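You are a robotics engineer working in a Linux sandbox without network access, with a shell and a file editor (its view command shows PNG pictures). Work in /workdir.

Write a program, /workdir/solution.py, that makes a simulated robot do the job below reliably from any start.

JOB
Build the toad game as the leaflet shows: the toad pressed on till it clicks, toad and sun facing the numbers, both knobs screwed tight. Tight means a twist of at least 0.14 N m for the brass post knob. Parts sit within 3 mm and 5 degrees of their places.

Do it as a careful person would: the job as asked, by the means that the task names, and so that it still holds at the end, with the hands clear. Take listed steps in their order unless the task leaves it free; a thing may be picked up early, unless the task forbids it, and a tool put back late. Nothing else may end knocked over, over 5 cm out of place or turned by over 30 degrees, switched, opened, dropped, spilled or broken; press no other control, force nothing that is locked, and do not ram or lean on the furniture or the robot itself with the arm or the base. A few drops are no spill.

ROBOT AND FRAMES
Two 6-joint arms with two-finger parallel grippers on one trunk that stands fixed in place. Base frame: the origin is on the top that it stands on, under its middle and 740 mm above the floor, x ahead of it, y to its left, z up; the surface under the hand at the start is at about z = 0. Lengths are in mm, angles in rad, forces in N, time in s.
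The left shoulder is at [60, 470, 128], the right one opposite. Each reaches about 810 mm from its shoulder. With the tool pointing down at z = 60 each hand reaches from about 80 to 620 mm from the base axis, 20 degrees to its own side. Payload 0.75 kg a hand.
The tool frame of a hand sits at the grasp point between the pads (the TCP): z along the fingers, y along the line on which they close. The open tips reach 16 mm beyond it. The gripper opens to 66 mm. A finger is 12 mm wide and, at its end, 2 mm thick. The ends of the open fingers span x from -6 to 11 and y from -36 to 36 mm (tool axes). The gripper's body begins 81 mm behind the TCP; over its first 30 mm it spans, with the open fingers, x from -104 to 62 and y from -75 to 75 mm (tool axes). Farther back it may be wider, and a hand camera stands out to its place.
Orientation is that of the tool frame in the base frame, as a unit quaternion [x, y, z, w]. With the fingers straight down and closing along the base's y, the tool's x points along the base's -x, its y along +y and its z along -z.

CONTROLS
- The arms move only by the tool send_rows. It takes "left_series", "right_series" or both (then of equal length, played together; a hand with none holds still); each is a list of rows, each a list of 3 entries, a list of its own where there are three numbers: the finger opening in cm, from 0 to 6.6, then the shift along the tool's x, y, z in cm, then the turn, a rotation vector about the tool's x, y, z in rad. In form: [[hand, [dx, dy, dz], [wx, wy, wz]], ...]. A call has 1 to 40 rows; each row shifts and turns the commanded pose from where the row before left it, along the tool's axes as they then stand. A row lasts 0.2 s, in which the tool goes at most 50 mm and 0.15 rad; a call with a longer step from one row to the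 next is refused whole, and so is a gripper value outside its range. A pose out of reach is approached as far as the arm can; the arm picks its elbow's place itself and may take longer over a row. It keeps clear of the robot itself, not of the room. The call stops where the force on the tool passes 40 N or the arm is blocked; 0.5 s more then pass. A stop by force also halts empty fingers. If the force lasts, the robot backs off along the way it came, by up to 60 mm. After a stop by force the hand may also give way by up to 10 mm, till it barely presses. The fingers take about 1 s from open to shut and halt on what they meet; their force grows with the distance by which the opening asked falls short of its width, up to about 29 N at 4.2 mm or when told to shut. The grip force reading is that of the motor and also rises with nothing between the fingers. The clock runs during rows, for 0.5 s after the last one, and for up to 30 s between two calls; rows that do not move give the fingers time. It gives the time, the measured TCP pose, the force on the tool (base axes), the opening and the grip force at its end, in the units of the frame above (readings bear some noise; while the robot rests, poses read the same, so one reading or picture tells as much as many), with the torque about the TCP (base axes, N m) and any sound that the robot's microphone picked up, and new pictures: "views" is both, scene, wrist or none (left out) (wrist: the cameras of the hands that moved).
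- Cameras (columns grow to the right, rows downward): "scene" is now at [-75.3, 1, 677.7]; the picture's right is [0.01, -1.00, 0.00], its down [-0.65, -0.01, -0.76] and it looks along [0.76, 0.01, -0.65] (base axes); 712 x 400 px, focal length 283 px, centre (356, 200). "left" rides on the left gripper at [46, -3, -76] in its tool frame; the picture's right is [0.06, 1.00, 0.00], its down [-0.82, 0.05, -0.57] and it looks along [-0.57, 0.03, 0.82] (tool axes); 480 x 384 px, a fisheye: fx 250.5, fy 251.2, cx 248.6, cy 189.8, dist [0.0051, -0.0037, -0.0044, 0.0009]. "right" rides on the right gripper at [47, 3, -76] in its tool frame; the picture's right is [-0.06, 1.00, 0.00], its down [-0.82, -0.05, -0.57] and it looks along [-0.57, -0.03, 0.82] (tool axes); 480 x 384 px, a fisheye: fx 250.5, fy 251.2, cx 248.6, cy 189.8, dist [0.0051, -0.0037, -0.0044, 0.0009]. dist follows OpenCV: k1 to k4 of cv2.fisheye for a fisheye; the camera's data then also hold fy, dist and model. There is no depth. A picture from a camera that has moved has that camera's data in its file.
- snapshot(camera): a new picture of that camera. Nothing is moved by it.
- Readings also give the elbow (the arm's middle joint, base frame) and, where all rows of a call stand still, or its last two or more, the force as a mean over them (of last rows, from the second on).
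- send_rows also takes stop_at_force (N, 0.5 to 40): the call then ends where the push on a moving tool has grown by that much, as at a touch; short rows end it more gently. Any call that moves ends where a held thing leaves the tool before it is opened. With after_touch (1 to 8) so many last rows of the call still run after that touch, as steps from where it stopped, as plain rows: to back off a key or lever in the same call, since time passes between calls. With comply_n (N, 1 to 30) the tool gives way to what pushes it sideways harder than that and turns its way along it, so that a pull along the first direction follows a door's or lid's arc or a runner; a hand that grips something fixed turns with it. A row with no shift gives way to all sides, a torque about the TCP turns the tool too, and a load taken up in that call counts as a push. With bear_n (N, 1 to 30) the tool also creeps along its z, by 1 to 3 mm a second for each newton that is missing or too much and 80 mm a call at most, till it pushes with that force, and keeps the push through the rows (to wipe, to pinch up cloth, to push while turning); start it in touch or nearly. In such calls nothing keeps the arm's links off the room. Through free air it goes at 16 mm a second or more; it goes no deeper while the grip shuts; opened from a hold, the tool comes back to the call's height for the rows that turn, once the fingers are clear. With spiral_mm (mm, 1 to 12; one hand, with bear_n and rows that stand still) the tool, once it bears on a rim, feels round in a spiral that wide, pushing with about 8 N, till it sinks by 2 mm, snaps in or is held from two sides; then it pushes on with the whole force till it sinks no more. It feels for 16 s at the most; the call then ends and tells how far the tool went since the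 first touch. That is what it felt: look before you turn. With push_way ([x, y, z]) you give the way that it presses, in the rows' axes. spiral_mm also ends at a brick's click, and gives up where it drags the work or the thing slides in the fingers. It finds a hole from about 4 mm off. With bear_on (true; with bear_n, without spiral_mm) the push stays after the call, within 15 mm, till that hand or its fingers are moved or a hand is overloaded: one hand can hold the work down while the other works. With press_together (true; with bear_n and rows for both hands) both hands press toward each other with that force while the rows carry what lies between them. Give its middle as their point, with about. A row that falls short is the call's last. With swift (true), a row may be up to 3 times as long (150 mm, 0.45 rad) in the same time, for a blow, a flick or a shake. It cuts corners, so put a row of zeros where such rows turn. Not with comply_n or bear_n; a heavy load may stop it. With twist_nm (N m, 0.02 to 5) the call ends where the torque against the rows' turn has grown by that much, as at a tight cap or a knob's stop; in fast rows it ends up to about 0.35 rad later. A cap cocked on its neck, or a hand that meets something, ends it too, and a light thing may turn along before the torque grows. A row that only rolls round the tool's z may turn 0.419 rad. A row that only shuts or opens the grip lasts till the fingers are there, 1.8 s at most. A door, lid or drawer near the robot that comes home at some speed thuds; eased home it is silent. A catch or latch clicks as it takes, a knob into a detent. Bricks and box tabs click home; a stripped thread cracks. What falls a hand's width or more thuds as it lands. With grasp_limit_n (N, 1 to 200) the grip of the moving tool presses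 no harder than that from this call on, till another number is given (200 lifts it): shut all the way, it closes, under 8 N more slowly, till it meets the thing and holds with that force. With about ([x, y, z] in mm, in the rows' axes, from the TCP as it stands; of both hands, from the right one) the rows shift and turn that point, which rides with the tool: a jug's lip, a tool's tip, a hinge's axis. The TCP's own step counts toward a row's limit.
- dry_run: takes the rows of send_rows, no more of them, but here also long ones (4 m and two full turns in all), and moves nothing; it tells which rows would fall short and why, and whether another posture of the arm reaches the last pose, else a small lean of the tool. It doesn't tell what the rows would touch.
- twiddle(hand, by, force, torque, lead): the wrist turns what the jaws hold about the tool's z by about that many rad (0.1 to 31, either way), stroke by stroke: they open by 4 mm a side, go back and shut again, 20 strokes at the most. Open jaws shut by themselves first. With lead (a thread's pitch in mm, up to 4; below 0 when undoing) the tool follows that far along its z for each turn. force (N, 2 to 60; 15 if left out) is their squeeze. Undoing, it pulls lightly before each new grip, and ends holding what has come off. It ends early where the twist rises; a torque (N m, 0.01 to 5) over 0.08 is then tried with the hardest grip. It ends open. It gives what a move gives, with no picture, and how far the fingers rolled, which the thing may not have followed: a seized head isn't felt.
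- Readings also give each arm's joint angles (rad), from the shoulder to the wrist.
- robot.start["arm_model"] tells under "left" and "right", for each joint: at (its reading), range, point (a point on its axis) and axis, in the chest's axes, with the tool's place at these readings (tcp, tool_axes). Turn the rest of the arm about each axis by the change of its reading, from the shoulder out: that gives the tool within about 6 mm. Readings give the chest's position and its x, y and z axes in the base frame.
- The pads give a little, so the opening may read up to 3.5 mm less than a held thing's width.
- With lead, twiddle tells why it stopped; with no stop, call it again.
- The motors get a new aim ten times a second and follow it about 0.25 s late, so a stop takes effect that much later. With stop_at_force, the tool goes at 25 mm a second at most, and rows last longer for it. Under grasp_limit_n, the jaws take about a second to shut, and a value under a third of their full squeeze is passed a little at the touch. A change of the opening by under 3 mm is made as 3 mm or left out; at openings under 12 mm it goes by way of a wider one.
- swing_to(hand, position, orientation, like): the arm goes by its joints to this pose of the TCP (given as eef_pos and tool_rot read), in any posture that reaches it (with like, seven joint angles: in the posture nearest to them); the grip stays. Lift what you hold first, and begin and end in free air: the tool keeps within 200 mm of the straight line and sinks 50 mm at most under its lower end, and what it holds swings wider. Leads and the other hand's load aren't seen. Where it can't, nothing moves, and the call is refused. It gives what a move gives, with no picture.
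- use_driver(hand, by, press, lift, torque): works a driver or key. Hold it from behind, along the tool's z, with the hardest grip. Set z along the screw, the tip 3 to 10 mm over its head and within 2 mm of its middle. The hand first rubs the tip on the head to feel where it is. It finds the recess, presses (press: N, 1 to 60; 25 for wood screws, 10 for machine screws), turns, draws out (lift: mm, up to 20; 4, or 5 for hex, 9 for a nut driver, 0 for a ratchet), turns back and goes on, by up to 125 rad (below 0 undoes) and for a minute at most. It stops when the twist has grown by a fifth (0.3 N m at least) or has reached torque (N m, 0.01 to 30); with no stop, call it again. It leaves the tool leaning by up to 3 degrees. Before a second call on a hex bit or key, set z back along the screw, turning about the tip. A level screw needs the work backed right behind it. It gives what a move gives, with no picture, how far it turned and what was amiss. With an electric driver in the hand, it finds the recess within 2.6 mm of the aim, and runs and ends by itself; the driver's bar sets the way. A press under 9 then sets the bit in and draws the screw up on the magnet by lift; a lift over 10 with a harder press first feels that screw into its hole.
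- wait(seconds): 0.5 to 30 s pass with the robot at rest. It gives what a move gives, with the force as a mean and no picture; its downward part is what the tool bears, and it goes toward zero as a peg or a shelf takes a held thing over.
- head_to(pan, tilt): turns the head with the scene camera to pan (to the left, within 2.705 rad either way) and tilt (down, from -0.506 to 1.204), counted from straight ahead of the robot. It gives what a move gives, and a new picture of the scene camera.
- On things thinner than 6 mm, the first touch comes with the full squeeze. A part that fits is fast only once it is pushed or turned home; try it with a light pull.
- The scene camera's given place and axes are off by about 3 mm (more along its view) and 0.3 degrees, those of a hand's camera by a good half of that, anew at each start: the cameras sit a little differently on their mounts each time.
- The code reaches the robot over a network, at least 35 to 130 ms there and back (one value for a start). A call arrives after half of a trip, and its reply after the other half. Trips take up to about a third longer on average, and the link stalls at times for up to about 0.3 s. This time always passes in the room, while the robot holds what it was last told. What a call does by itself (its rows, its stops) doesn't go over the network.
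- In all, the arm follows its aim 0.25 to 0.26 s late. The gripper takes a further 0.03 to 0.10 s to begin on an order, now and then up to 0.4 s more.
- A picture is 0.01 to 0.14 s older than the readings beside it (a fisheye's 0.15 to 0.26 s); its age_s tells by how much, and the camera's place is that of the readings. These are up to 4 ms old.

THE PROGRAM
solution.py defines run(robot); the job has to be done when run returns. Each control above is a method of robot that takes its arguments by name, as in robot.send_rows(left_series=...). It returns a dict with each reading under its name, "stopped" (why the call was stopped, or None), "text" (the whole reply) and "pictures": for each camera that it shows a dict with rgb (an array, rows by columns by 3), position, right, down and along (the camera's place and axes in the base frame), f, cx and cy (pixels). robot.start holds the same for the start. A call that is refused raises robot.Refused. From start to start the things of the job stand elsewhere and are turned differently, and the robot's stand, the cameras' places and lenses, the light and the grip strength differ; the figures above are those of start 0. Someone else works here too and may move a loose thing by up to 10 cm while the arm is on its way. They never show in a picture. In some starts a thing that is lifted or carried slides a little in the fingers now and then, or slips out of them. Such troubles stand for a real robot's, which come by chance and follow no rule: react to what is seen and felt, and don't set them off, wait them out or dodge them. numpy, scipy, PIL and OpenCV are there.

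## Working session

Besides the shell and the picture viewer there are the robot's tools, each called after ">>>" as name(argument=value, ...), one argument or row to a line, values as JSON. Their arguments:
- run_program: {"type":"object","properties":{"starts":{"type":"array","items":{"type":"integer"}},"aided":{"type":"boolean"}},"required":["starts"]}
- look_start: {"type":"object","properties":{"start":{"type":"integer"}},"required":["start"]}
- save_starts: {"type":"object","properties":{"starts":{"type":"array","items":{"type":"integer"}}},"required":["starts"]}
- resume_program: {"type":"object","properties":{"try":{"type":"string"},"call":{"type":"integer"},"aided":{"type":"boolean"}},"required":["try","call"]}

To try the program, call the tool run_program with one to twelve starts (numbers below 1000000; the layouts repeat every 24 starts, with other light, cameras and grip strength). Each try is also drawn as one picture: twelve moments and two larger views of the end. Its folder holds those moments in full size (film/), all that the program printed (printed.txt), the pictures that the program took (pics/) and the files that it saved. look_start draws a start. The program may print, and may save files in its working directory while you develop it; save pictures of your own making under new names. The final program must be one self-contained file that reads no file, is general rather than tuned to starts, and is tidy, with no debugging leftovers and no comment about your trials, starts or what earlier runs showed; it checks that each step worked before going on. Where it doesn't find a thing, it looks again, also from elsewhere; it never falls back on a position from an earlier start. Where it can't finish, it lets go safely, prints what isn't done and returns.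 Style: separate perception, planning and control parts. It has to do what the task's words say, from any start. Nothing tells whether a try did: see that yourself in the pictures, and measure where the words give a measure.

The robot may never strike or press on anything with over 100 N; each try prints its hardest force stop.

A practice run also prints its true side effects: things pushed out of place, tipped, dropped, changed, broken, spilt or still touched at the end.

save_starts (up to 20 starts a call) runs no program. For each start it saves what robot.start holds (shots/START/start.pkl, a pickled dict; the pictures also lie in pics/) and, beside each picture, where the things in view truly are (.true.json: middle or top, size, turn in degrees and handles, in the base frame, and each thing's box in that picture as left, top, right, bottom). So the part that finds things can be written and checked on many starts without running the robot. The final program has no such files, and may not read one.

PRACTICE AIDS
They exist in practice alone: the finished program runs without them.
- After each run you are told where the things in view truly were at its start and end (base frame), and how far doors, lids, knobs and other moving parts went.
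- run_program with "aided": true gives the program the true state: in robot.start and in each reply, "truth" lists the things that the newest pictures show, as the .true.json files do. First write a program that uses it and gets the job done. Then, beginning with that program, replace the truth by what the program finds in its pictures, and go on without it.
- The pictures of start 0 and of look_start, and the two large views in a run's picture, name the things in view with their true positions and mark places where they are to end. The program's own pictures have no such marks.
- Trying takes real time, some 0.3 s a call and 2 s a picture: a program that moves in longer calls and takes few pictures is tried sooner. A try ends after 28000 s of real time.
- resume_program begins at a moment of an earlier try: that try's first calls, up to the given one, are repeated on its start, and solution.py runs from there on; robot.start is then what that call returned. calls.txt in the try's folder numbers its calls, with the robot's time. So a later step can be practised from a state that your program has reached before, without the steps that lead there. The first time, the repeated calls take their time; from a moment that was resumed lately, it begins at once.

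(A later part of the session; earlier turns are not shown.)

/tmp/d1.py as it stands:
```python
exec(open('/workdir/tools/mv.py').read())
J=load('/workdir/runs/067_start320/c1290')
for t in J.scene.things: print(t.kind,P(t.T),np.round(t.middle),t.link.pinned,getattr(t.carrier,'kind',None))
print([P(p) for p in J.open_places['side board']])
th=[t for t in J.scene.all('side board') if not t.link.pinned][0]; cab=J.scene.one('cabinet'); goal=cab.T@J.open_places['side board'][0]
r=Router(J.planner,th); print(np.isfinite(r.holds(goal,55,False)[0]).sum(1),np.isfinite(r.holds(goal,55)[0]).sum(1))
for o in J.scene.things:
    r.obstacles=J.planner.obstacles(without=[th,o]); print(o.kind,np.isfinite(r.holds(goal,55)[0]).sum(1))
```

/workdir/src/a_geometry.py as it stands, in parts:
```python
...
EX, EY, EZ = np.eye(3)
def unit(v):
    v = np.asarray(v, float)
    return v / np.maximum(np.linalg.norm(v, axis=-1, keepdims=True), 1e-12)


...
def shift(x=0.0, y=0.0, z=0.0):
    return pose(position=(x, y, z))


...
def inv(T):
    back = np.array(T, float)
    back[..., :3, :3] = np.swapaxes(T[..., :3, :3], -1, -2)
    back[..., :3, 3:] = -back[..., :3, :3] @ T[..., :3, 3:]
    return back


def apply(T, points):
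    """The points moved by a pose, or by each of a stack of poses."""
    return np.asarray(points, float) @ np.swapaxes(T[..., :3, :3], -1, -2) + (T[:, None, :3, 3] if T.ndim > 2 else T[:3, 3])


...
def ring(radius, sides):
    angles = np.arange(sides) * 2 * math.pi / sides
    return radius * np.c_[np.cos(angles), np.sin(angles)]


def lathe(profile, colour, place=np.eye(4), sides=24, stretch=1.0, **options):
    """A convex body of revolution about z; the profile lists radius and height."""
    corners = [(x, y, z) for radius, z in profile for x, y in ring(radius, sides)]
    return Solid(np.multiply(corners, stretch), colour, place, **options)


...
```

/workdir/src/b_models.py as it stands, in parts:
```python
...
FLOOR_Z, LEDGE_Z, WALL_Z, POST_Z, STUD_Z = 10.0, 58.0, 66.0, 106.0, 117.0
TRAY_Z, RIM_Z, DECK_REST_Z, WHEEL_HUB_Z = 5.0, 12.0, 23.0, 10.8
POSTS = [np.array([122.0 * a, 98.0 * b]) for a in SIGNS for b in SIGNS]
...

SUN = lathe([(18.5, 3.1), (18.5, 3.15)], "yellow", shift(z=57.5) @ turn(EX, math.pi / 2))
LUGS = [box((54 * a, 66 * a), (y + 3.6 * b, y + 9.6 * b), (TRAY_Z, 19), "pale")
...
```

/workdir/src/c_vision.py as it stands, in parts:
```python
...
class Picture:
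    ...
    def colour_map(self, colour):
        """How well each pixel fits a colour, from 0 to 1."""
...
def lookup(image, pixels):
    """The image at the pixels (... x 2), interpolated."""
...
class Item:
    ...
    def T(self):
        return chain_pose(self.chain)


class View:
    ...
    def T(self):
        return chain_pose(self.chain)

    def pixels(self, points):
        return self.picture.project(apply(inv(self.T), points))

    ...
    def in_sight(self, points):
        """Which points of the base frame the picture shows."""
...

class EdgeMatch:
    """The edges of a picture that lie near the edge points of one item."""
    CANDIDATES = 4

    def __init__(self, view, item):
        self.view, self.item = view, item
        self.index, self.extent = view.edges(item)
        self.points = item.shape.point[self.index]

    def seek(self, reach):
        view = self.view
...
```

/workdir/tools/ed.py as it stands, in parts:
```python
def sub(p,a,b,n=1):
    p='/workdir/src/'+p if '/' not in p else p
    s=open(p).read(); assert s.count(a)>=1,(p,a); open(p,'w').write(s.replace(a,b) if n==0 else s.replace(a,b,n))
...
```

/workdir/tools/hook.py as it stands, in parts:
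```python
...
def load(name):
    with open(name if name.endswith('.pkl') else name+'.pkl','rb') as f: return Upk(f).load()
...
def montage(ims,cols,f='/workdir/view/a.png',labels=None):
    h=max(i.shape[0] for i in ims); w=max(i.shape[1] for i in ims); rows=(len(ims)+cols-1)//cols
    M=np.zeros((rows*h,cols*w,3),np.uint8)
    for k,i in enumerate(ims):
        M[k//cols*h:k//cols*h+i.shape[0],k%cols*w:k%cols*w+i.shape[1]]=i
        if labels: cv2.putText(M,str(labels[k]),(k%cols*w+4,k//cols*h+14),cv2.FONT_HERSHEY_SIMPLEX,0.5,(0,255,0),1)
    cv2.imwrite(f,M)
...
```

```bash
cd /workdir && sed -n 190,330p runs/067_start315/log.txt | cut -c1-230
```

```text
[334 731 1011] watch x -0.0..0.0 y -0.2..-0.1 z 49.4..50.4 | x -0.4..-0.0 y -0.7..-0.1 z 50.3..50.4 [0.77 0.97]
[335 731 1013] slow swing 1.6
[339 736 1018] lowered (0.37 -0.20 -0.87 | -0.08 0.06 0.17) [0.7 1.2 1.1]
[343 738 1023] watch x -0.2..0.3 y -0.2..0.5 z 41.8..42.1 | x -0.5..0.3 y -0.0..1.1 z 41.3..43.5 [0.9  0.98]
[349 744 1031] watch x -0.1..0.0 y 0.4..0.5 z 10.3..10.8 | x 1.1..1.7 y -0.0..0.7 z 10.1..10.2 [0.89 0.97]
[356 749 1041] watch x -0.5..-0.3 y -0.4..-0.2 z 10.2..10.8 | x -0.6..-0.2 y -0.4..0.0 z 11.4..11.8 [0.87 0.97]
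[357 749 1043] slow swing 1.6
[361 754 1048] lowered (1.00 -0.69 -0.86 | -0.08 -0.00 0.18) [2.2 0.7 0.5]
[365 756 1053] watch x 0.4..0.9 y 0.3..1.0 z 2.1..2.1 | x -0.3..0.7 y -0.1..1.0 z 2.1..2.6 [0.9  0.98]
[368 759 1058] lowered (1.87 0.19 -3.01 | 0.02 0.24 0.16) [1.2 1.1 8. ]
[368 759 1058] INSERTED deck x 0.8..1.3 y -0.4..0.1 z 0.3..1.4
[374 764 1066] watch x 0.8..1.3 y -0.4..0.1 z 0.3..1.4 | x -0.7..0.3 y -0.5..0.8 z 0.5..1.0 [0.9  0.97]
[374 764 1066] sight deck True [0.9  0.97] (429.6 -49.1 58.8 | 0.1 0.0 89.6) x -0.7..0.3 y -0.5..0.8 z 0.5..1.0
[374 764 1066]   true cabinet [428.0, -48.0, 59.0] 90.0 0 [0.0, 117.0] believed (429.7 -48.9 0.0 | -0.0 -0.0 89.9) [430. -49.  58.]
[374 764 1066]   true deck [428.0, -48.0, 75.0] 89.0 0 [58.0, 92.0] believed (429.7 -48.9 58.0 | -0.0 -0.0 89.9) [430. -49.  75.]
[374 764 1066] PRINT Built in: deck.
[374 764 1066] ===== ferry knob
[374 764 1066] CHECKPOINT
[375 764 1069] table [('cabinet', 0.89), ('deck tray', 0.94), ('leaflet', 0.76), ('board tray', 0.89)]
[375 764 1073] ROUTE knob right rest 16.8 pad[ 3  0 13] lean30 w25 (415.0 42.5 66.0 | 0.0 0.0 -105.0) None
[380 783 1091] sight knob True [0.86 0.81] (638.2 -338.6 3.6 | -1.1 -3.9 -0.2) 
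[381 786 1093] settle miss right 2.9 [-0.9  0.2  2.8] [-7.1 -2.5 -0.3] q [ 0.29  0.55  1.52 -0.35  0.54 -2.61] dq [-1. -9.  8.  3. -6. -9.] bias [-2. -1.  5. -0.  2.  1.]
[383 787 1096] sight knob True [0.89 0.83] (637.4 -338.8 3.6 | -0.6 -4.8 -0.3) 
[388 793 1102] fingers 0 [25.5]
[391 795 1107] sight knob True [0.9  0.88] (635.5 -339.8 28.9 | 0.1 -4.1 -0.2) 
[391 795 1109] ROUTE knob right rest 15.7 pad[ 3  0 12] lean30 w26 (415.0 42.5 66.0 | 0.0 0.0 75.0) None
[393 808 1126] PRINT DROP knob [ 563. -128.  128.]
[394 809 1127] REPLY send_rows None | ["right joints allow a turn about the tool's z of: [2.967, -2.967]", 'heard: thud']
[396 812 1130] PRINT Trouble: the knob slipped out of the right hand.
[401 817 1135] table [('cabinet', 0.92), ('deck tray', 0.94), ('leaflet', 0.77), ('board tray', 0.93)]
[405 826 1147] search knob True (554.4 -50.3 12.4 | 70.7 81.7 -34.4) [0.68 0.68]
[408 837 1166] search knob True (554.1 -52.4 14.1 | 170.1 74.6 60.7) [0.71 0.72]
[408 837 1166]   true knob [590.0, -445.0, 14.0] 90.0 0 [5.0, 24.0] believed (594.4 -447.3 5.8 | 4.4 -1.1 -0.3) [ 594. -448.   15.]
[408 837 1166]   true knob [551.0, -59.0, 13.0] 80.0 90 [-5.0, 30.0] believed (554.1 -52.4 14.1 | 170.1 74.6 60.7) [551. -61.  12.]
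[408 837 1166] CHECKPOINT
[408 837 1168] ROUTE knob left fit inf pad[-2  0  7] lean50 w25 (329.7 75.8 106.0 | -0.0 -0.0 -90.3) None
[408 837 1168] TIGHT None
[408 837 1168] PRINT Trouble: the knob lies where no hand gets at it.
[409 837 1178] table [('cabinet', 0.92), ('deck tray', 0.92), ('leaflet', 0.78), ('board tray', 0.93)]
[412 855 1186] search knob False (554.1 -52.4 14.1 | 170.1 74.6 60.7) [0.64 0.61]
[416 869 1200] search knob False (554.1 -52.4 14.1 | 170.1 74.6 60.7) [0.67 0.51]
[420 884 1223] search knob True (552.3 -52.5 16.0 | -162.5 68.8 99.7) [0.77 0.74]
[423 900 1253] search knob True (552.1 -52.4 14.5 | 176.4 68.7 82.8) [0.74 0.79]
[423 900 1253]   true knob [590.0, -445.0, 14.0] 90.0 0 [5.0, 24.0] believed (593.2 -449.1 5.7 | 4.4 -1.0 -0.7) [ 593. -450.   15.]
[423 900 1253]   true knob [551.0, -59.0, 13.0] 80.0 90 [-5.0, 30.0] believed (552.1 -52.4 14.5 | 176.4 68.7 82.8) [552. -61.  11.]
[423 900 1253] CHECKPOINT
[423 900 1254] ROUTE knob left fit inf pad[-2  0  7] lean50 w25 (329.1 75.4 106.0 | 0.0 -0.0 -90.1) None
[423 900 1254] TIGHT None
[423 900 1254] PRINT Trouble: the knob lies where no hand gets at it.
[424 900 1268] table [('cabinet', 0.91), ('deck tray', 0.94), ('leaflet', 0.78), ('board tray', 0.93)]
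[427 922 1277] search knob True (562.5 -61.2 12.4 | 94.6 82.5 -95.7) [0.73 0.87]
[430 931 1294] search knob True (562.0 -61.2 12.5 | -61.7 86.5 108.5) [0.76 0.9 ]
[430 931 1294]   true knob [590.0, -445.0, 14.0] 90.0 0 [5.0, 24.0] believed (592.8 -447.7 5.7 | 4.5 -0.9 -0.2) [ 593. -448.   15.]
[430 931 1294]   true knob [551.0, -59.0, 13.0] 80.0 90 [-5.0, 30.0] believed (562.0 -61.2 12.5 | -61.7 86.5 108.5) [553. -60.  13.]
[430 931 1294] CHECKPOINT
[430 931 1295] ROUTE knob left fit inf pad[-2  0  7] lean50 w25 (329.4 75.7 106.0 | 0.0 0.0 -90.2) None
[430 931 1296] TIGHT None
[430 931 1296] PRINT Trouble: the knob lies where no hand gets at it.
[431 931 1305] table [('cabinet', 0.91), ('deck tray', 0.92), ('leaflet', 0.78), ('board tray', 0.93)]
[435 956 1322] search knob True (561.6 -60.1 10.0 | -103.2 81.1 62.9) [0.71 0.81]
[438 964 1337] search knob True (561.8 -61.6 12.7 | -98.9 75.8 70.7) [0.77 0.72]
[438 964 1337]   true knob [590.0, -445.0, 14.0] 90.0 0 [5.0, 24.0] believed (594.4 -447.8 5.8 | 4.5 -0.8 -0.4) [ 594. -449.   15.]
[438 964 1337]   true knob [551.0, -59.0, 13.0] 80.0 90 [-5.0, 30.0] believed (561.8 -61.6 12.7 | -98.9 75.8 70.7) [553. -60.  12.]
[438 964 1337] CHECKPOINT
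[438 964 1338] ROUTE knob left fit inf pad[-2  0  7] lean50 w25 (329.5 75.8 106.0 | 0.0 0.0 -90.3) None
[438 964 1338] TIGHT None
[438 964 1338] PRINT Trouble: the knob lies where no hand gets at it.
[439 964 1345] table [('cabinet', 0.92), ('deck tray', 0.93), ('leaflet', 0.78), ('board tray', 0.93)]
[442 976 1352] search knob True (562.7 -60.8 12.6 | -111.6 74.4 59.8) [0.72 0.78]
[445 984 1363] search knob False (562.7 -60.8 12.6 | -111.6 74.4 59.8) [0.75 0.24]
[449 1004 1388] search knob True (551.9 -58.0 3.3 | -3.5 -4.4 160.8) [0.73 0.78]
[452 1021 1417] search knob True (550.0 -53.0 3.4 | -35.6 -19.3 -175.8) [0.76 0.76]
[452 1021 1417] CHECKPOINT
[452 1021 1418] ROUTE knob left fit inf pad[-2  0  7] lean50 w25 (329.2 75.9 106.0 | 0.0 0.0 -90.3) None
[452 1021 1418] TIGHT None
[452 1021 1418] PRINT Trouble: the knob lies where no hand gets at it.
[452 1021 1418] PRINT GIVEN UP ferry
[452 1021 1418] ===== clear_hands ()
[452 1021 1418] CHECKPOINT
[453 1041 1432] ===== build_in toad
[453 1041 1432] CHECKPOINT
[455 1042 1434] table [('cabinet', 0.92), ('deck tray', 0.94), ('leaflet', 0.77), ('board tray', 0.93)]
[455 1042 1435] ROUTE toad right fit 3.1 pad[ 0  0 14] lean20 w45 (400.1 -48.9 66.0 | 0.0 0.0 89.7) None
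[459 1049 1441] sight toad True [0.73 0.93] (616.9 -263.0 5.0 | -0.0 0.0 91.5) 
[460 1051 1443] settle miss right 2.3 [-1.1 -1.9 -0.6] [-8.  -2.2  0.6] q [ 0.39  0.68  1.18 -0.14  0.96  0.42] dq [-2. -6. 13. -3. -7. -0.] bias [ 1. -1. -1.  1.  5.  4.]
[462 1052 1445] sight toad True [0.69 0.93] (616.3 -263.5 5.0 | 0.0 0.0 91.7) 
[466 1056 1448] settle miss right 1.6 [-0.3 -0.4 -1.5] [ 2.8  0.2 -3.3] q [ 0.39  0.74  1.15 -0.14  0.94  0.43] dq [ 1.  1.  3. -5. -3.  2.] bias [ 1. -0.  2.  1.  3.  6.]
[467 1058 1450] fingers 0 [41.5]
[470 1060 1455] in hand (-0.00 0.00 0.00 | 0.00 0.00 0.00)
[470 1060 1455] sight toad True [0.69 0.91] (614.1 -263.3 22.2 | 1.6 0.7 92.5) 
[470 1060 1455] ROUTE toad right fit 2.1 pad[ 0 -1 13] lean22 w42 (400.0 -49.0 66.0 | -0.0 0.0 89.8) None
[472 1066 1461] PRINT DROP toad [403. -49. 120.]
[475 1070 1465] REPLY send_rows None | ["right joints allow a turn about the tool's z of: [1.92, -4.189]", 'heard: snap']
[475 1070 1465] fingers 0 [34.5]
[475 1070 1465] DROP not noticed 34.5
[480 1074 1479] in hand (-0.30 -7.73 -19.45 | -34.72 -1.74 -5.84)
[480 1074 1479] sight toad True [0.54 0.91] (410.1 -49.6 74.8 | -37.4 -3.1 85.2) 
[486 1096 1539] in hand (-2.07 11.74 -2.53 | 32.41 4.74 3.24)
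[486 1096 1540] sight toad True [0.62 0.93] (398.1 -51.6 67.7 | -3.3 2.3 87.7) 
[486 1096 1540] observed 3 x -3.3..-1.6 y -1.5..0.2 z -0.8..3.6 (-0.18 0.17 -2.71 | -0.74 1.12 -1.41) [0.77 0.93]
[496 1126 1582] watch x 0.2..0.3 y 0.6..0.7 z 13.2..13.4 | x -0.1..0.2 y 0.8..1.1 z 12.1..13.9 [0.53 0.95]
[497 1126 1584] slow swing 1.6
[504 1132 1592] watch x 0.4..0.4 y -0.1..-0.1 z 14.9..15.1 | x -0.6..-0.2 y -0.1..0.3 z 15.0..17.1 [0.53 0.95]
[505 1132 1595] slow swing 1.9
[509 1137 1599] lowered (-0.87 -0.20 -2.64 | 0.04 -0.10 0.03) [ 4.6  8.7 -2.3]
[513 1140 1604] watch x -0.4..-0.3 y 0.1..0.1 z 7.7..7.8 | x -2.4..-1.5 y 1.3..2.2 z 6.4..8.7 [0.55 0.95]
[526 1150 1620] watch x 0.2..0.3 y 0.1..0.2 z 15.0..15.1 | x -0.2..1.0 y 0.9..2.0 z 12.5..15.6 [0.58 0.92]
[533 1156 1629] watch x 0.2..0.4 y 0.1..0.3 z 13.9..14.1 | x 0.4..0.7 y 1.1..1.5 z 12.8..15.1 [0.59 0.93]
[534 1156 1631] slow swing 1.8
[542 1163 1642] watch x -0.6..-0.5 y 0.2..0.3 z 14.0..14.1 | x -0.6..0.4 y 2.0..2.8 z 14.9..16.1 [0.55 0.88]
[543 1163 1646] slow swing 2.7
[550 1171 1654] watch x 0.1..0.1 y -0.4..-0.3 z 15.2..15.5 | x 0.3..0.6 y 1.1..1.4 z 13.9..15.1 [0.59 0.86]
[551 1171 1657] slow swing 2.1
[555 1176 1663] lowered (-0.65 0.53 -2.43 | -0.13 -0.02 -0.12) [0.9 1.1 0.7]
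[559 1179 1668] watch x 0.5..0.6 y 0.7..0.8 z 7.4..7.4 | x 3.1..3.7 y 1.8..2.3 z 4.8..6.7 [0.62 0.89]
[563 1182 1673] lowered (0.41 2.53 -6.79 | -0.39 -0.81 0.09) [-2.5 -1.3  5.9]
[563 1182 1673] INSERTED toad x 2.9..3.1 y 3.2..3.4 z 2.5..3.5
[569 1187 1680] watch x 2.9..3.1 y 3.2..3.4 z 2.5..3.5 | x -0.2..0.4 y 0.8..1.3 z 0.5..1.1 [0.73 0.91]
[569 1187 1680] sight toad True [0.73 0.91] (391.5 -50.0 66.7 | 0.4 0.9 92.8) x -0.2..-0.0 y 1.1..1.2 z -0.1..1.3
[569 1187 1680]   true cabinet [428.0, -48.0, 59.0] 90.0 0 [0.0, 117.0] believed (424.4 -49.8 0.0 | 0.0 -0.0 91.6) [424. -50.  58.]
[569 1187 1680]   true toad [397.0, -46.0, 103.0] 92.0 0 [74.0, 131.0] believed (392.7 -49.9 66.1 | -0.5 0.1 92.6) [395. -50.  94.]
[581 1205 1698] PRINT The toad has clicked.
[581 1205 1698] PRINT Built in: toad.
[581 1205 1698] ===== build_in wheel
[581 1205 1698] CHECKPOINT
[583 1206 1699] table [('cabinet', 0.85), ('deck tray', 0.94), ('leaflet', 0.72), ('board tray', 0.89)]
[583 1206 1700] ROUTE wheel right fit 4.1 pad[ 0  0 13] lean20 w22 (470.8 -46.5 72.8 | -0.0 0.0 -88.7) None
[587 1215 1706] sight wheel True [0.8  0.95] (637.8 -507.4 -0.2 | 0.7 -0.9 -24.3) 
[588 1216 1708] settle miss right 2.9 [-2.  -1.5  1.4] [-5.5  0.6  0.8] q [-0.01  0.61  1.35 -0.18  0.86 -2.64] dq [-3. -7.  8.  2.  1. -3.] bias [-1. -1.  6. -1. -1.  2.]
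[590 1218 1709] sight wheel True [0.81 0.95] (637.4 -506.7 -0.9 | 2.0 -0.4 -24.0) 
[594 1222 1713] fingers 0 [19.1]
[597 1225 1717] sight wheel True [0.8  0.93] (637.6 -506.4 28.0 | 1.9 0.8 -24.8) 
[597 1225 1717] ROUTE wheel right fit 1.9 pad[ 0  0 14] lean21 w19 (470.4 -46.9 72.8 | -0.0 0.0 91.3) None
[603 1238 1734] sight wheel True [0.89 0.94] (468.1 -45.2 100.7 | -1.5 1.6 92.2) 
[609 1252 1753] sight wheel True [0.75 0.89] (469.9 -47.7 101.9 | -1.9 0.0 91.5) 
[609 1252 1754] observed 3 x 0.8..0.8 y 2.7..2.8 z 28.5..29.3 (1.69 0.00 -3.50 | -0.22 0.22 0.01) [0.9  0.94]
[617 1261 1764] watch x 0.2..0.2 y -0.3..-0.3 z 21.8..21.9 | x 0.2..0.2 y -0.4..-0.4 z 21.9..22.0 [0.86 0.95]
[618 1261 1766] slow swing 1.6
[622 1266 1769] lowered (0.54 -1.35 1.11 | -0.01 -0.12 -0.07) [-3.  -2.2  0.5]
[626 1268 1774] watch x 1.0..1.0 y 1.4..1.5 z 11.1..11.2 | x 0.5..0.5 y 0.7..0.9 z 10.5..10.7 [0.87 0.95]
[631 1272 1779] lowered (0.89 0.16 -2.57 | 0.05 0.00 -0.26) [-0.3 -0.2  6.1]
```

```bash
cd /workdir && grep -n "ROUTE side\|PRINT\|=====" runs/067_start320/log.txt | awk -F'[][ ]' '$2>1150 && $2<1620' | cut -c1-220; python3 /tmp/d1.py
```

```text
500:[1151 2502 3448] ROUTE side board left fit 1.1 pad[-1  0 40] lean16 w5 (428.9 72.5 66.0 | 0.0 0.0 180.0) None
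504:[1161 2524 3482] PRINT DROP side board [428.  74. 148.]
505:[1164 2530 3487] PRINT Trouble: the side board slipped out of the left hand.
512:[1177 2561 3538] ROUTE side board left fit 1.3 pad[ 0  0 41] lean15 w6 (429.0 72.0 66.0 | 0.0 0.0 179.8) None
513:[1177 2561 3539] ROUTE side board left hand over 10.0 pad[76  0 27] lean30 w6 (399.7 -90.6 174.4 | -20.8 -0.4 85.5) pad[ 0  0 41] lean15 w6
514:[1177 2561 3539] ROUTE side board left hand over 39.7 pad[ 0  4 27] lean90 w53 (385.8 20.7 182.6 | 42.5 30.4 -17.4) pad[38  0 36] lean0 w6
515:[1177 2561 3539] ROUTE side board left hand over 13.4 pad[57  4 20] lean90 w39 (398.6 113.6 259.1 | 66.4 -5.4 -17.7) pad[ 0  0 41] lean0 w6
516:[1177 2561 3539] ROUTE side board left fit 1.3 pad[ 0  0 41] lean15 w6 (429.0 72.0 66.0 | 0.0 0.0 179.8) None
522:[1191 2598 3571] ROUTE side board left fit 1.3 pad[ 1  0 39] lean16 w5 (429.0 72.0 66.0 | 0.0 0.0 179.8) None
523:[1192 2604 3578] PRINT DROP side board [436. 161. 120.]
524:[1195 2608 3581] PRINT Trouble: the side board slipped out of the left hand.
531:[1208 2634 3622] ROUTE side board left hand over 39.2 pad[ 0  4 27] lean90 w53 (401.0 12.8 178.5 | 38.0 -1.9 -38.2) pad[38  0 36] lean0 w6
532:[1208 2634 3622] ROUTE side board left hand over 13.1 pad[57  4 20] lean90 w39 (390.1 112.2 184.1 | 52.0 -18.8 13.8) pad[ 0  0 41] lean0 w6
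533:[1208 2634 3622] ROUTE side board left hand over 39.7 pad[ 0  4 27] lean90 w53 (385.8 20.7 182.6 | 42.5 30.4 -17.4) pad[38  0 36] lean0 w6
534:[1208 2634 3623] ROUTE side board left hand over 13.4 pad[57  4 20] lean90 w39 (398.6 113.6 259.1 | 66.4 -5.4 -17.7) pad[ 0  0 41] lean0 w6
535:[1208 2634 3623] ROUTE side board left hand over 13.1 pad[57  4 20] lean90 w39 (390.1 112.2 184.1 | 52.0 -18.8 13.8) pad[ 0  0 41] lean0 w6
540:[1223 2663 3649] ROUTE side board left hand over 9.0 pad[58  5 20] lean90 w38 (390.1 112.2 184.1 | 52.0 -18.8 13.8) pad[ 0  0 41] lean0 w6
544:[1238 2685 3676] ROUTE side board right fit 0.3 pad[ 0  0 41] lean0 w5 (429.7 -170.9 66.0 | 0.0 -0.0 -179.9) None
561:[1290 2739 3766] PRINT Built in: side board.
562:[1290 2739 3766] ===== build_in side board
565:[1291 2739 3769] ROUTE side board left hand over 39.7 pad[ 0  4 27] lean90 w53 (385.8 20.7 182.6 | 42.5 30.4 -17.4) pad[38  0 36] lean0 w6
570:[1306 2762 3793] ROUTE side board left hand over 37.1 pad[ 0  5 27] lean92 w52 (385.8 20.7 182.6 | 42.5 30.4 -17.4) pad[38  0 36] lean0 w6
574:[1320 2782 3820] ROUTE side board right hand over 53.1 pad[37  0 36] lean0 w5 (397.9 -85.0 174.3 | 17.2 10.2 -87.5) pad[-76   0  27] lean45 w6
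579:[1335 2809 3854] ROUTE side board left hand over 64.0 pad[-75   0  27] lean45 w5 (397.9 -85.0 174.3 | 17.2 10.2 -87.5) pad[ 0  0 41] lean0 w6
583:[1349 2830 3882] ROUTE side board right hand over 53.1 pad[ 0  0 41] lean0 w5 (397.9 -85.0 174.3 | 17.2 10.2 -87.5) pad[-76   0  27] lean45 w6
588:[1365 2852 3910] ROUTE side board left hand over 64.0 pad[-75   0  26] lean45 w5 (397.9 -85.0 174.3 | 17.2 10.2 -87.5) pad[ 0  0 41] lean0 w6
592:[1381 2868 3931] ROUTE side board right hand over 53.2 pad[ 1  0 41] lean0 w5 (397.9 -85.0 174.3 | 17.2 10.2 -87.5) pad[-76   0  27] lean45 w6
597:[1397 2884 3954] ROUTE side board left hand over 64.0 pad[-76   0  25] lean45 w5 (397.9 -85.0 174.3 | 17.2 10.2 -87.5) pad[ 0  0 41] lean0 w6
601:[1413 2900 3977] ROUTE side board right hand over 53.1 pad[ 0  0 38] lean1 w5 (397.9 -85.0 174.3 | 17.2 10.2 -87.5) pad[-76   0  27] lean45 w6
605:[1426 2919 4005] ROUTE side board left hand over 64.0 pad[-75   0  27] lean45 w5 (397.9 -85.0 174.3 | 17.2 10.2 -87.5) pad[ 0  0 41] lean0 w6
610:[1440 2933 4027] ROUTE side board right hand over 53.1 pad[ 0  0 40] lean0 w5 (397.9 -85.0 174.3 | 17.2 10.2 -87.5) pad[-76   0  27] lean45 w6
615:[1456 2955 4058] ROUTE side board left hand over 64.0 pad[-76   0  26] lean45 w5 (397.9 -85.0 174.3 | 17.2 10.2 -87.5) pad[ 0  0 41] lean0 w6
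619:[1472 2971 4084] PRINT Trouble: the side board did not get into a hand that can fit it.
621:[1475 2973 4087] ROUTE side board right hand over 25.1 pad[ 1  0 40] lean0 w5 (397.9 -85.0 174.3 | 17.2 10.2 -87.5) pad[-76   0  27] lean45 w6
625:[1489 2988 4109] ROUTE side board left hand over 64.0 pad[-76   0  27] lean45 w5 (397.9 -85.0 174.3 | 17.2 10.2 -87.5) pad[ 0  0 41] lean0 w6
629:[1504 3003 4131] ROUTE side board right hand over 53.1 pad[ 0  0 40] lean0 w5 (397.9 -85.0 174.3 | 17.2 10.2 -87.5) pad[-76   0  27] lean45 w6
633:[1517 3023 4159] ROUTE side board left hand over 64.0 pad[-75   0  26] lean45 w5 (397.9 -85.0 174.3 | 17.2 10.2 -87.5) pad[ 0  0 41] lean0 w6
637:[1531 3037 4180] ROUTE side board right hand over 53.1 pad[ 1  0 40] lean0 w5 (397.9 -85.0 174.3 | 17.2 10.2 -87.5) pad[-76   0  27] lean45 w6
641:[1544 3051 4199] ROUTE side board left hand over 64.0 pad[-75   0  28] lean45 w5 (397.9 -85.0 174.3 | 17.2 10.2 -87.5) pad[ 0  0 41] lean0 w6
645:[1558 3065 4218] ROUTE side board right hand over 53.1 pad[ 0  0 40] lean0 w5 (397.9 -85.0 174.3 | 17.2 10.2 -87.5) pad[-76   0  27] lean45 w6
649:[1573 3086 4245] ROUTE side board left hand over 64.0 pad[-76   0  28] lean45 w5 (397.9 -85.0 174.3 | 17.2 10.2 -87.5) pad[ 0  0 41] lean0 w6
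653:[1588 3101 4265] ROUTE side board right hand over 53.2 pad[ 1  0 40] lean0 w5 (397.9 -85.0 174.3 | 17.2 10.2 -87.5) pad[-76   0  27] lean45 w6
657:[1603 3116 4285] ROUTE side board left hand over 64.0 pad[-76   0  26] lean45 w5 (397.9 -85.0 174.3 | 17.2 10.2 -87.5) pad[ 0  0 41] lean0 w6
661:[1619 3132 4306] ROUTE side board right hand over 53.1 pad[ 1  0 40] lean0 w5 (397.9 -85.0 174.3 | 17.2 10.2 -87.5) pad[-76   0  27] lean45 w6
cabinet (428.9 -49.2 0.0 | -0.0 -0.0 89.7) [429. -49.  58.] False None
deck tray (469.7 -348.0 -0.0 | -0.0 0.0 89.1) [ 470. -348.   11.] False None
leaflet (165.4 -29.8 0.0 | 0.0 0.0 89.0) [165. -30. 133.] False None
board tray (477.5 260.8 -0.0 | -0.0 -0.0 88.9) [478. 261.   9.] False None
sun board (329.5 -48.8 65.8 | 0.0 -0.0 89.9) [330. -49. 119.] True cabinet
toad (399.8 -47.8 66.3 | -0.0 -0.1 89.8) [403. -48.  94.] True deck
wheel (475.2 -47.9 73.4 | -0.5 -0.4 -90.1) [475. -48.  84.] True deck
knob (497.4 -509.2 0.0 | 0.0 0.0 0.1) [ 497. -509.    9.] False None
bridge (474.7 -118.1 66.1 | -0.0 0.1 -90.3) [ 475. -118.   84.] True deck
divider (429.1 -14.2 10.0 | 0.0 -0.0 -0.3) [429. -14.  33.] True cabinet
divider (428.7 -84.2 10.0 | 0.0 -0.0 -0.3) [429. -84.  33.] True cabinet
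deck (429.6 -48.0 58.2 | -0.0 -0.1 89.8) [430. -48.  75.] True cabinet
knob (384.2 503.5 -0.0 | -0.0 0.0 -161.9) [384. 504.   9.] False None
bridge (475.2 21.8 66.4 | 0.0 0.1 -90.3) [475.  22.  85.] True deck
side board (431.5 73.3 86.7 | 80.7 -12.8 5.2) [433.  46.  91.] False deck
side board (428.3 -171.2 66.0 | -0.0 0.0 179.7) [ 428. -171.   93.] True cabinet
['(122.0 0.0 66.0 | 0.0 0.0 90.0)']
[59  3] [40  0]
cabinet [40  0]
deck tray [40  0]
leaflet [40  0]
board tray [40  0]
sun board [51  0]
toad [40  0]
wheel [40  0]
knob [40  0]
bridge [40  0]
divider [40  0]
divider [40  0]
deck [40  0]
knob [40  0]
bridge [40  0]
side board [40  0]
side board [40  0]
```

```bash
cd /workdir && cp -r src /tmp/src_bak20 && cat > /tmp/e1.py <<'EOF'
exec(open('/workdir/tools/ed.py').read())
sub('c_vision.py','''

class EdgeMatch:''','''
    def sun_shows(self, board):
        """For the face of the sun board that is turned to the camera: towards 1 if it is plain or sunny as it should be, else towards -1."""
        side = unit(apply(inv(board.T), self.T[:3, 3]) - SUN_Z * EZ)[1]
        points = apply(board.T, [(x, 3.6 * np.sign(side), SUN_Z + z) for radius in (5, 11) for x, z in ring(radius, 8)])
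        shown = self.in_sight(points) & (abs(side) > 0.3)
        yellow, cream = (lookup(self.picture.colour_map(colour), self.pixels(points)) for colour in ("yellow", "cream"))
        return np.sign(side) * np.mean(shown * (cream - yellow))


class EdgeMatch:''')
sub('b_models.py','''SUN = lathe([(18.5, 3.1), (18.5, 3.15)], "yellow", shift(z=57.5) @''','''SUN = lathe([(18.5, 3.1), (18.5, 3.15)], "yellow", shift(z=SUN_Z) @''')
sub('b_models.py','''TRAY_Z, RIM_Z, DECK_REST_Z, WHEEL_HUB_Z = 5.0, 12.0, 23.0, 10.8''','''TRAY_Z, RIM_Z, DECK_REST_Z, WHEEL_HUB_Z, SUN_Z = 5.0, 12.0, 23.0, 10.8, 57.5''')
EOF
python3 /tmp/e1.py; cat tools/ed.py; ls runs/067_start315/*.pkl | wc -l; ls runs/067_start315/v*.pkl | head -3; sed -n 120,200p tools/hook.py | cut -c1-260
```

```text
def sub(p,a,b,n=1):
    p='/workdir/src/'+p if '/' not in p else p
    s=open(p).read(); assert s.count(a)>=1,(p,a); open(p,'w').write(s.replace(a,b) if n==0 else s.replace(a,b,n))
def between(p,a,b,new):
    p='/workdir/src/'+p if '/' not in p else p
    s=open(p).read(); i=s.index(a); j=s.index(b,i) if b else len(s); open(p,'w').write(s[:i]+new+s[j:])
316
runs/067_start315/v003.pkl
runs/067_start315/v007.pkl
runs/067_start315/v011.pkl
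    wrap_method(Fitter,'check_sight',lambda r,s,th,views:(log('sight',th.kind,r,np.round(s.scene.evidence(views,th),2),P(th.T),MS(CUR['spot'],th) if CUR.get('seat') else ''),r or TR(th.kind)))
    wrap_method(Fitter,'check_seat',before=lambda *a:CUR.update(seat=1),after=lambda r,s,th,spot:(CUR.update(seat=0),TR(th.kind,'cabinet')))
    wrap_method(Scene,'find_in_hand',before=lambda s,th,v:CUR.update(ih=th.in_hand),after=lambda r,s,th,v:log('in hand',S(step_between(CUR['ih'],th.in_hand))))
    wrap_method(Scene,'search',lambda r,s,th,views,*a:log('search',th.kind,r,P(th.T),np.round(s.evidence(views,th),2)))
    wrap_method(Scene,'find_near',lambda r,s,th,view:log('find_near',th.kind,r,P(th.T),np.round(s.evidence([view],th),2)))
    wrap_method(Planner,'next_pull',lambda r,s,goal:log('pull',len(r[0]),P(r[0][-1]),'goal',P(goal),'crowd %.0f'%s.crowding(r[0]).max(),[P(g) for g in r[1]]))
    wrap_method(Hauler,'haul',lambda r,s,track:(log('hauled',P(s.scene.one('cabinet').T),[a.opening for a in s.arms]),TR('cabinet')))
    wrap_method(Planner,'free_spot',lambda r,s,arm:log('free spot',P(r.T)))
    wrap_method(Scout,'check_table',lambda r,s:log('table',[(t.kind,np.round(s.scene.evidence([VIEWS[-1][1]],t)[0],2).item()) for t in s.scene.all(*FURNITURE,'leaflet')]))
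    wrap_method(Fastener,'stroke',lambda r,s,arm,k,spot,gently:(log('stroke',r,'%.1f'%spot.misses(k)[0,2],gently),TR('knob')))
    wrap_method(Fastener,'tighten',lambda r,s,arm,k:log('tighten',r,'%.2f'%arm.twist))
    wrap_method(Station,'settle',lambda r,s,arm,T,*a,**k:r>1.5*k.get('tolerance',.5) and log('settle miss',arm.side,'%.1f'%r,np.round(arm.T[:3,3]-T[:3,3],1),arm.force,'q',np.round(arm.posture,2),'dq',np.round(1e3*(arm.posture-arm.posture_for(T))),'bias',np.rou
    def _fol(r,s,paths,pace=32.0,*a,**k):
        if pace==3.0: arm=list(paths)[0]; log('slow follow rise %.1f'%(arm.T[2,3]-CUR['z']),arm.force)
    wrap_method(Station,'follow',_fol,before=lambda s,paths,*a,**k:CUR.update(z=list(paths)[0].T[2,3]))
    wrap_method(Router,'any_hold',lambda r,s:log('TIGHT',r and (r.arm.side,G2(r.grasp))))
    wrap_method(Job,'survey',lambda r,s:TR(*SHAPES))
    wrap_method(Job,'persist',before=lambda s,action,*a:(log('=====',action.__name__,a and a[0].kind),action.__name__!='survey' and mark(s)))
    wrap_method(Station,'set_fingers',lambda r,s,arms,o:log('fingers',o,[a.opening for a in arms]) if o==0 else 0)
    def keep(r,s,*a): VIEWS.append((DEV['calls'],r)); flush(3)
    wrap_method(Station,'look',keep)
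VIEWS=[]
def flush(n=0):
    while len(VIEWS)>n:
        c,v=VIEWS.pop(0); dump('v%03d'%c,v); cv2.imwrite('v%03d.png'%c,LAST.pop(id(v)) if id(v) in LAST else v.picture.rgb[:,:,::-1])
LAST={}
def _rf(r,s,views,*a,**k):
    for c,v in VIEWS:
        if any(v is w for w in views):
            im=draw(v,2,items=[i for i in v.items if isinstance(i,Thing) and i.kind!='leaflet']); cv2.putText(im,str(c),(4,16),0,0.55,(0,255,0),1); LAST[id(v)]=im
wrap_method(Scene,'refine',_rf)
def guarded(f):
    def run(robot):
        try: f(robot)
        except Exception: log(traceback.format_exc()[-900:]); print('CRASH'); mark(DEV['J'])
        finally: flush()
    return run
def finish(J,skip=False):
    try:
        if not skip: J.build()
        else:
            for step in STEPS:
                if J.open_places[step.kind] and (step.kind!='toad' or not any(k.middle[1]>100 for k in J.scene.all('knob'))): J.take_step(step)
                while J.open_places[step.kind]: J.persist(J.build_in,step)
    except Trouble as e: print('Stopped',e)
    J.persist(J.clear_hands); print('open',{k:len(v) for k,v in J.open_places.items() if v},'calls',DEV['calls'],'t %.0f'%DEV['t'],'real %.0f'%(time.time()-DEV['t0']))
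def pin_all(sc):
    for st in STEPS[:7]:
        for t in sc.all(st.kind):
            if t.carrier is not None and getattr(t.carrier,'kind','')==st.base:
                b=sc.one(st.base); t.pin(Spot(b,b.T@min(st.places,key=lambda p:norm(p[:3,3]-t.link.T[:3,3]))))
```

```bash
cd /workdir && cat > /tmp/t_sun.py <<'EOF'
exec(open('/workdir/tools/mv.py').read())
import re
for run in sys.argv[1:]:
    out=[]
    for f in sorted(glob.glob(f'/workdir/runs/{run}/v*.pkl'),key=lambda f:int(re.findall(r'v(\d+)',f)[-1])):
        try: v=load(f)
        except Exception as e: continue
        b=[i for i in v.items if isinstance(i,Thing) and i.kind=='sun board']
        if not b: continue
        s=v.sun_shows(b[0])
        if abs(s)>0.05: out.append('%s%s:%.1f'%(re.findall(r'v(\d+)',f)[-1],'h' if b[0].held else '',s))
    neg=[o for o in out if ':-' in o]
    print(run,len(out),'neg',' '.join(neg)); print('   held',' '.join(o for o in out if 'h' in o))
EOF
ls -d runs/06[24]* | head -20; time python3 /tmp/t_sun.py 067_start315 067_start310 067_start329 064_start295 064_start297 064_start298 064_start301 064_start303
```

```text
runs/062_start264
runs/062_start269
runs/062_start275
runs/062_start282
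runs/062_start285
runs/062_start286
runs/064_start295
runs/064_start296
runs/064_start297
runs/064_start298
runs/064_start301
runs/064_start303
067_start315 56 neg 893:-0.7 897:-0.6 934h:-1.0 937h:-0.5 944h:-0.5 953h:-0.1 968:-0.4 970:-0.5 1028:-0.6 1045:-0.6 1129:-0.6 1152:-1.0 1223:-0.2 1232:-0.1 1240:-0.4 1249:-0.2
   held 867h:1.0 900h:1.0 934h:-1.0 937h:-0.5 944h:-0.5 953h:-0.1
067_start310 53 neg 
   held 1056h:1.0 1088h:0.9 1110h:0.6 1117h:1.0
067_start329 67 neg 1041h:-0.4
   held 1010h:1.0 1041h:-0.4 1065h:0.5 1072h:0.5 1081h:0.5 1087h:0.5 1096h:0.5 1104h:0.7 1107h:0.5 1112h:0.5
064_start295 39 neg 877h:-0.6
   held 877h:-0.6 897h:0.5 900h:0.5
064_start297 42 neg 847h:-0.9 854h:-0.1 856h:-0.2
   held 839h:0.2 847h:-0.9 854h:-0.1 856h:-0.2
064_start298 31 neg 865h:-0.1
   held 835h:1.0 865h:-0.1 888h:0.3
064_start301 52 neg 
   held 860h:0.9 883h:0.5 886h:0.5 896h:0.5 905h:0.5 916h:0.5
064_start303 42 neg 
   held 851h:1.0 874h:0.5 884h:0.5
real	0m44.907s
user	0m34.794s
sys	0m3.098s
```

```bash
cd /workdir && cat > /tmp/t_sun2.py <<'EOF'
exec(open('/workdir/tools/mv.py').read())
ims=[];lab=[]
for run,n in (('067_start329',1041),('064_start295',877),('064_start297',847),('064_start297',854),('067_start315',934),('067_start315',937),('067_start315',900),('064_start301',883)):
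    v=load(f'/workdir/runs/{run}/v{n}'); b=[i for i in v.items if isinstance(i,Thing) and i.kind=='sun board'][0]
    im=(255*(v.picture.rgb[:,:,::-1]/255.)**.8).astype(np.uint8).copy()
    side = unit(apply(inv(b.T), v.T[:3, 3]) - SUN_Z * EZ)[1]
    pts=apply(b.T, [(x, 3.6 * np.sign(side), SUN_Z + z) for radius in (5, 11) for x, z in ring(radius, 8)])
    out=apply(b.T, [(x, 3.6 * np.sign(side), SUN_Z + z) for x, z in ring(27, 12)])
    for u in v.pixels(pts): cv2.circle(im,(int(u[0]),int(u[1])),1,(0,0,255),-1)
    rgb=lambda p:np.median(lookup(v.picture.rgb.astype(np.float32),v.pixels(p))[v.in_sight(p)],axis=0)
    print(run,n,'%.2f'%side,rgb(pts),rgb(out),v.picture.white)
    ims.append(im); lab.append(f'{run} {n} {side:.2f}')
montage(ims,4,labels=lab)
EOF
python3 /tmp/t_sun2.py
```

```text
067_start329 1041 -0.81 [254.28 250.11 201.19] [254.67 238.96 192.68] [213.   196.   159.92]
064_start295 877 -0.67 [233.64 203.67 164.68] [229.59 184.67 140.33] [218.   200.   169.95]
064_start297 847 -0.89 [199.06 184.53 150.18] [218.5 202.  165.5] [208.41 191.   158.29]
064_start297 854 -0.43 [127.75 118.91 106.91] [122.7  109.58  94.52] [203.39 187.   153.28]
067_start315 934 -0.74 [203.93 191.43 151.91] [199.98 188.25 149.06] [174.71 163.   131.83]
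067_start315 937 0.60 [62.23 47.85 20.9 ] [115.94 100.28  69.05] [167.92 156.   127.18]
067_start315 900 0.62 [238.04 225.87 183.44] [233.75 199.93 154.91] [189.91 177.   143.29]
064_start301 883 -0.47 [132.63 102.91  41.06] [218.65 190.19 139.39] [218.18 199.   160.59]
```

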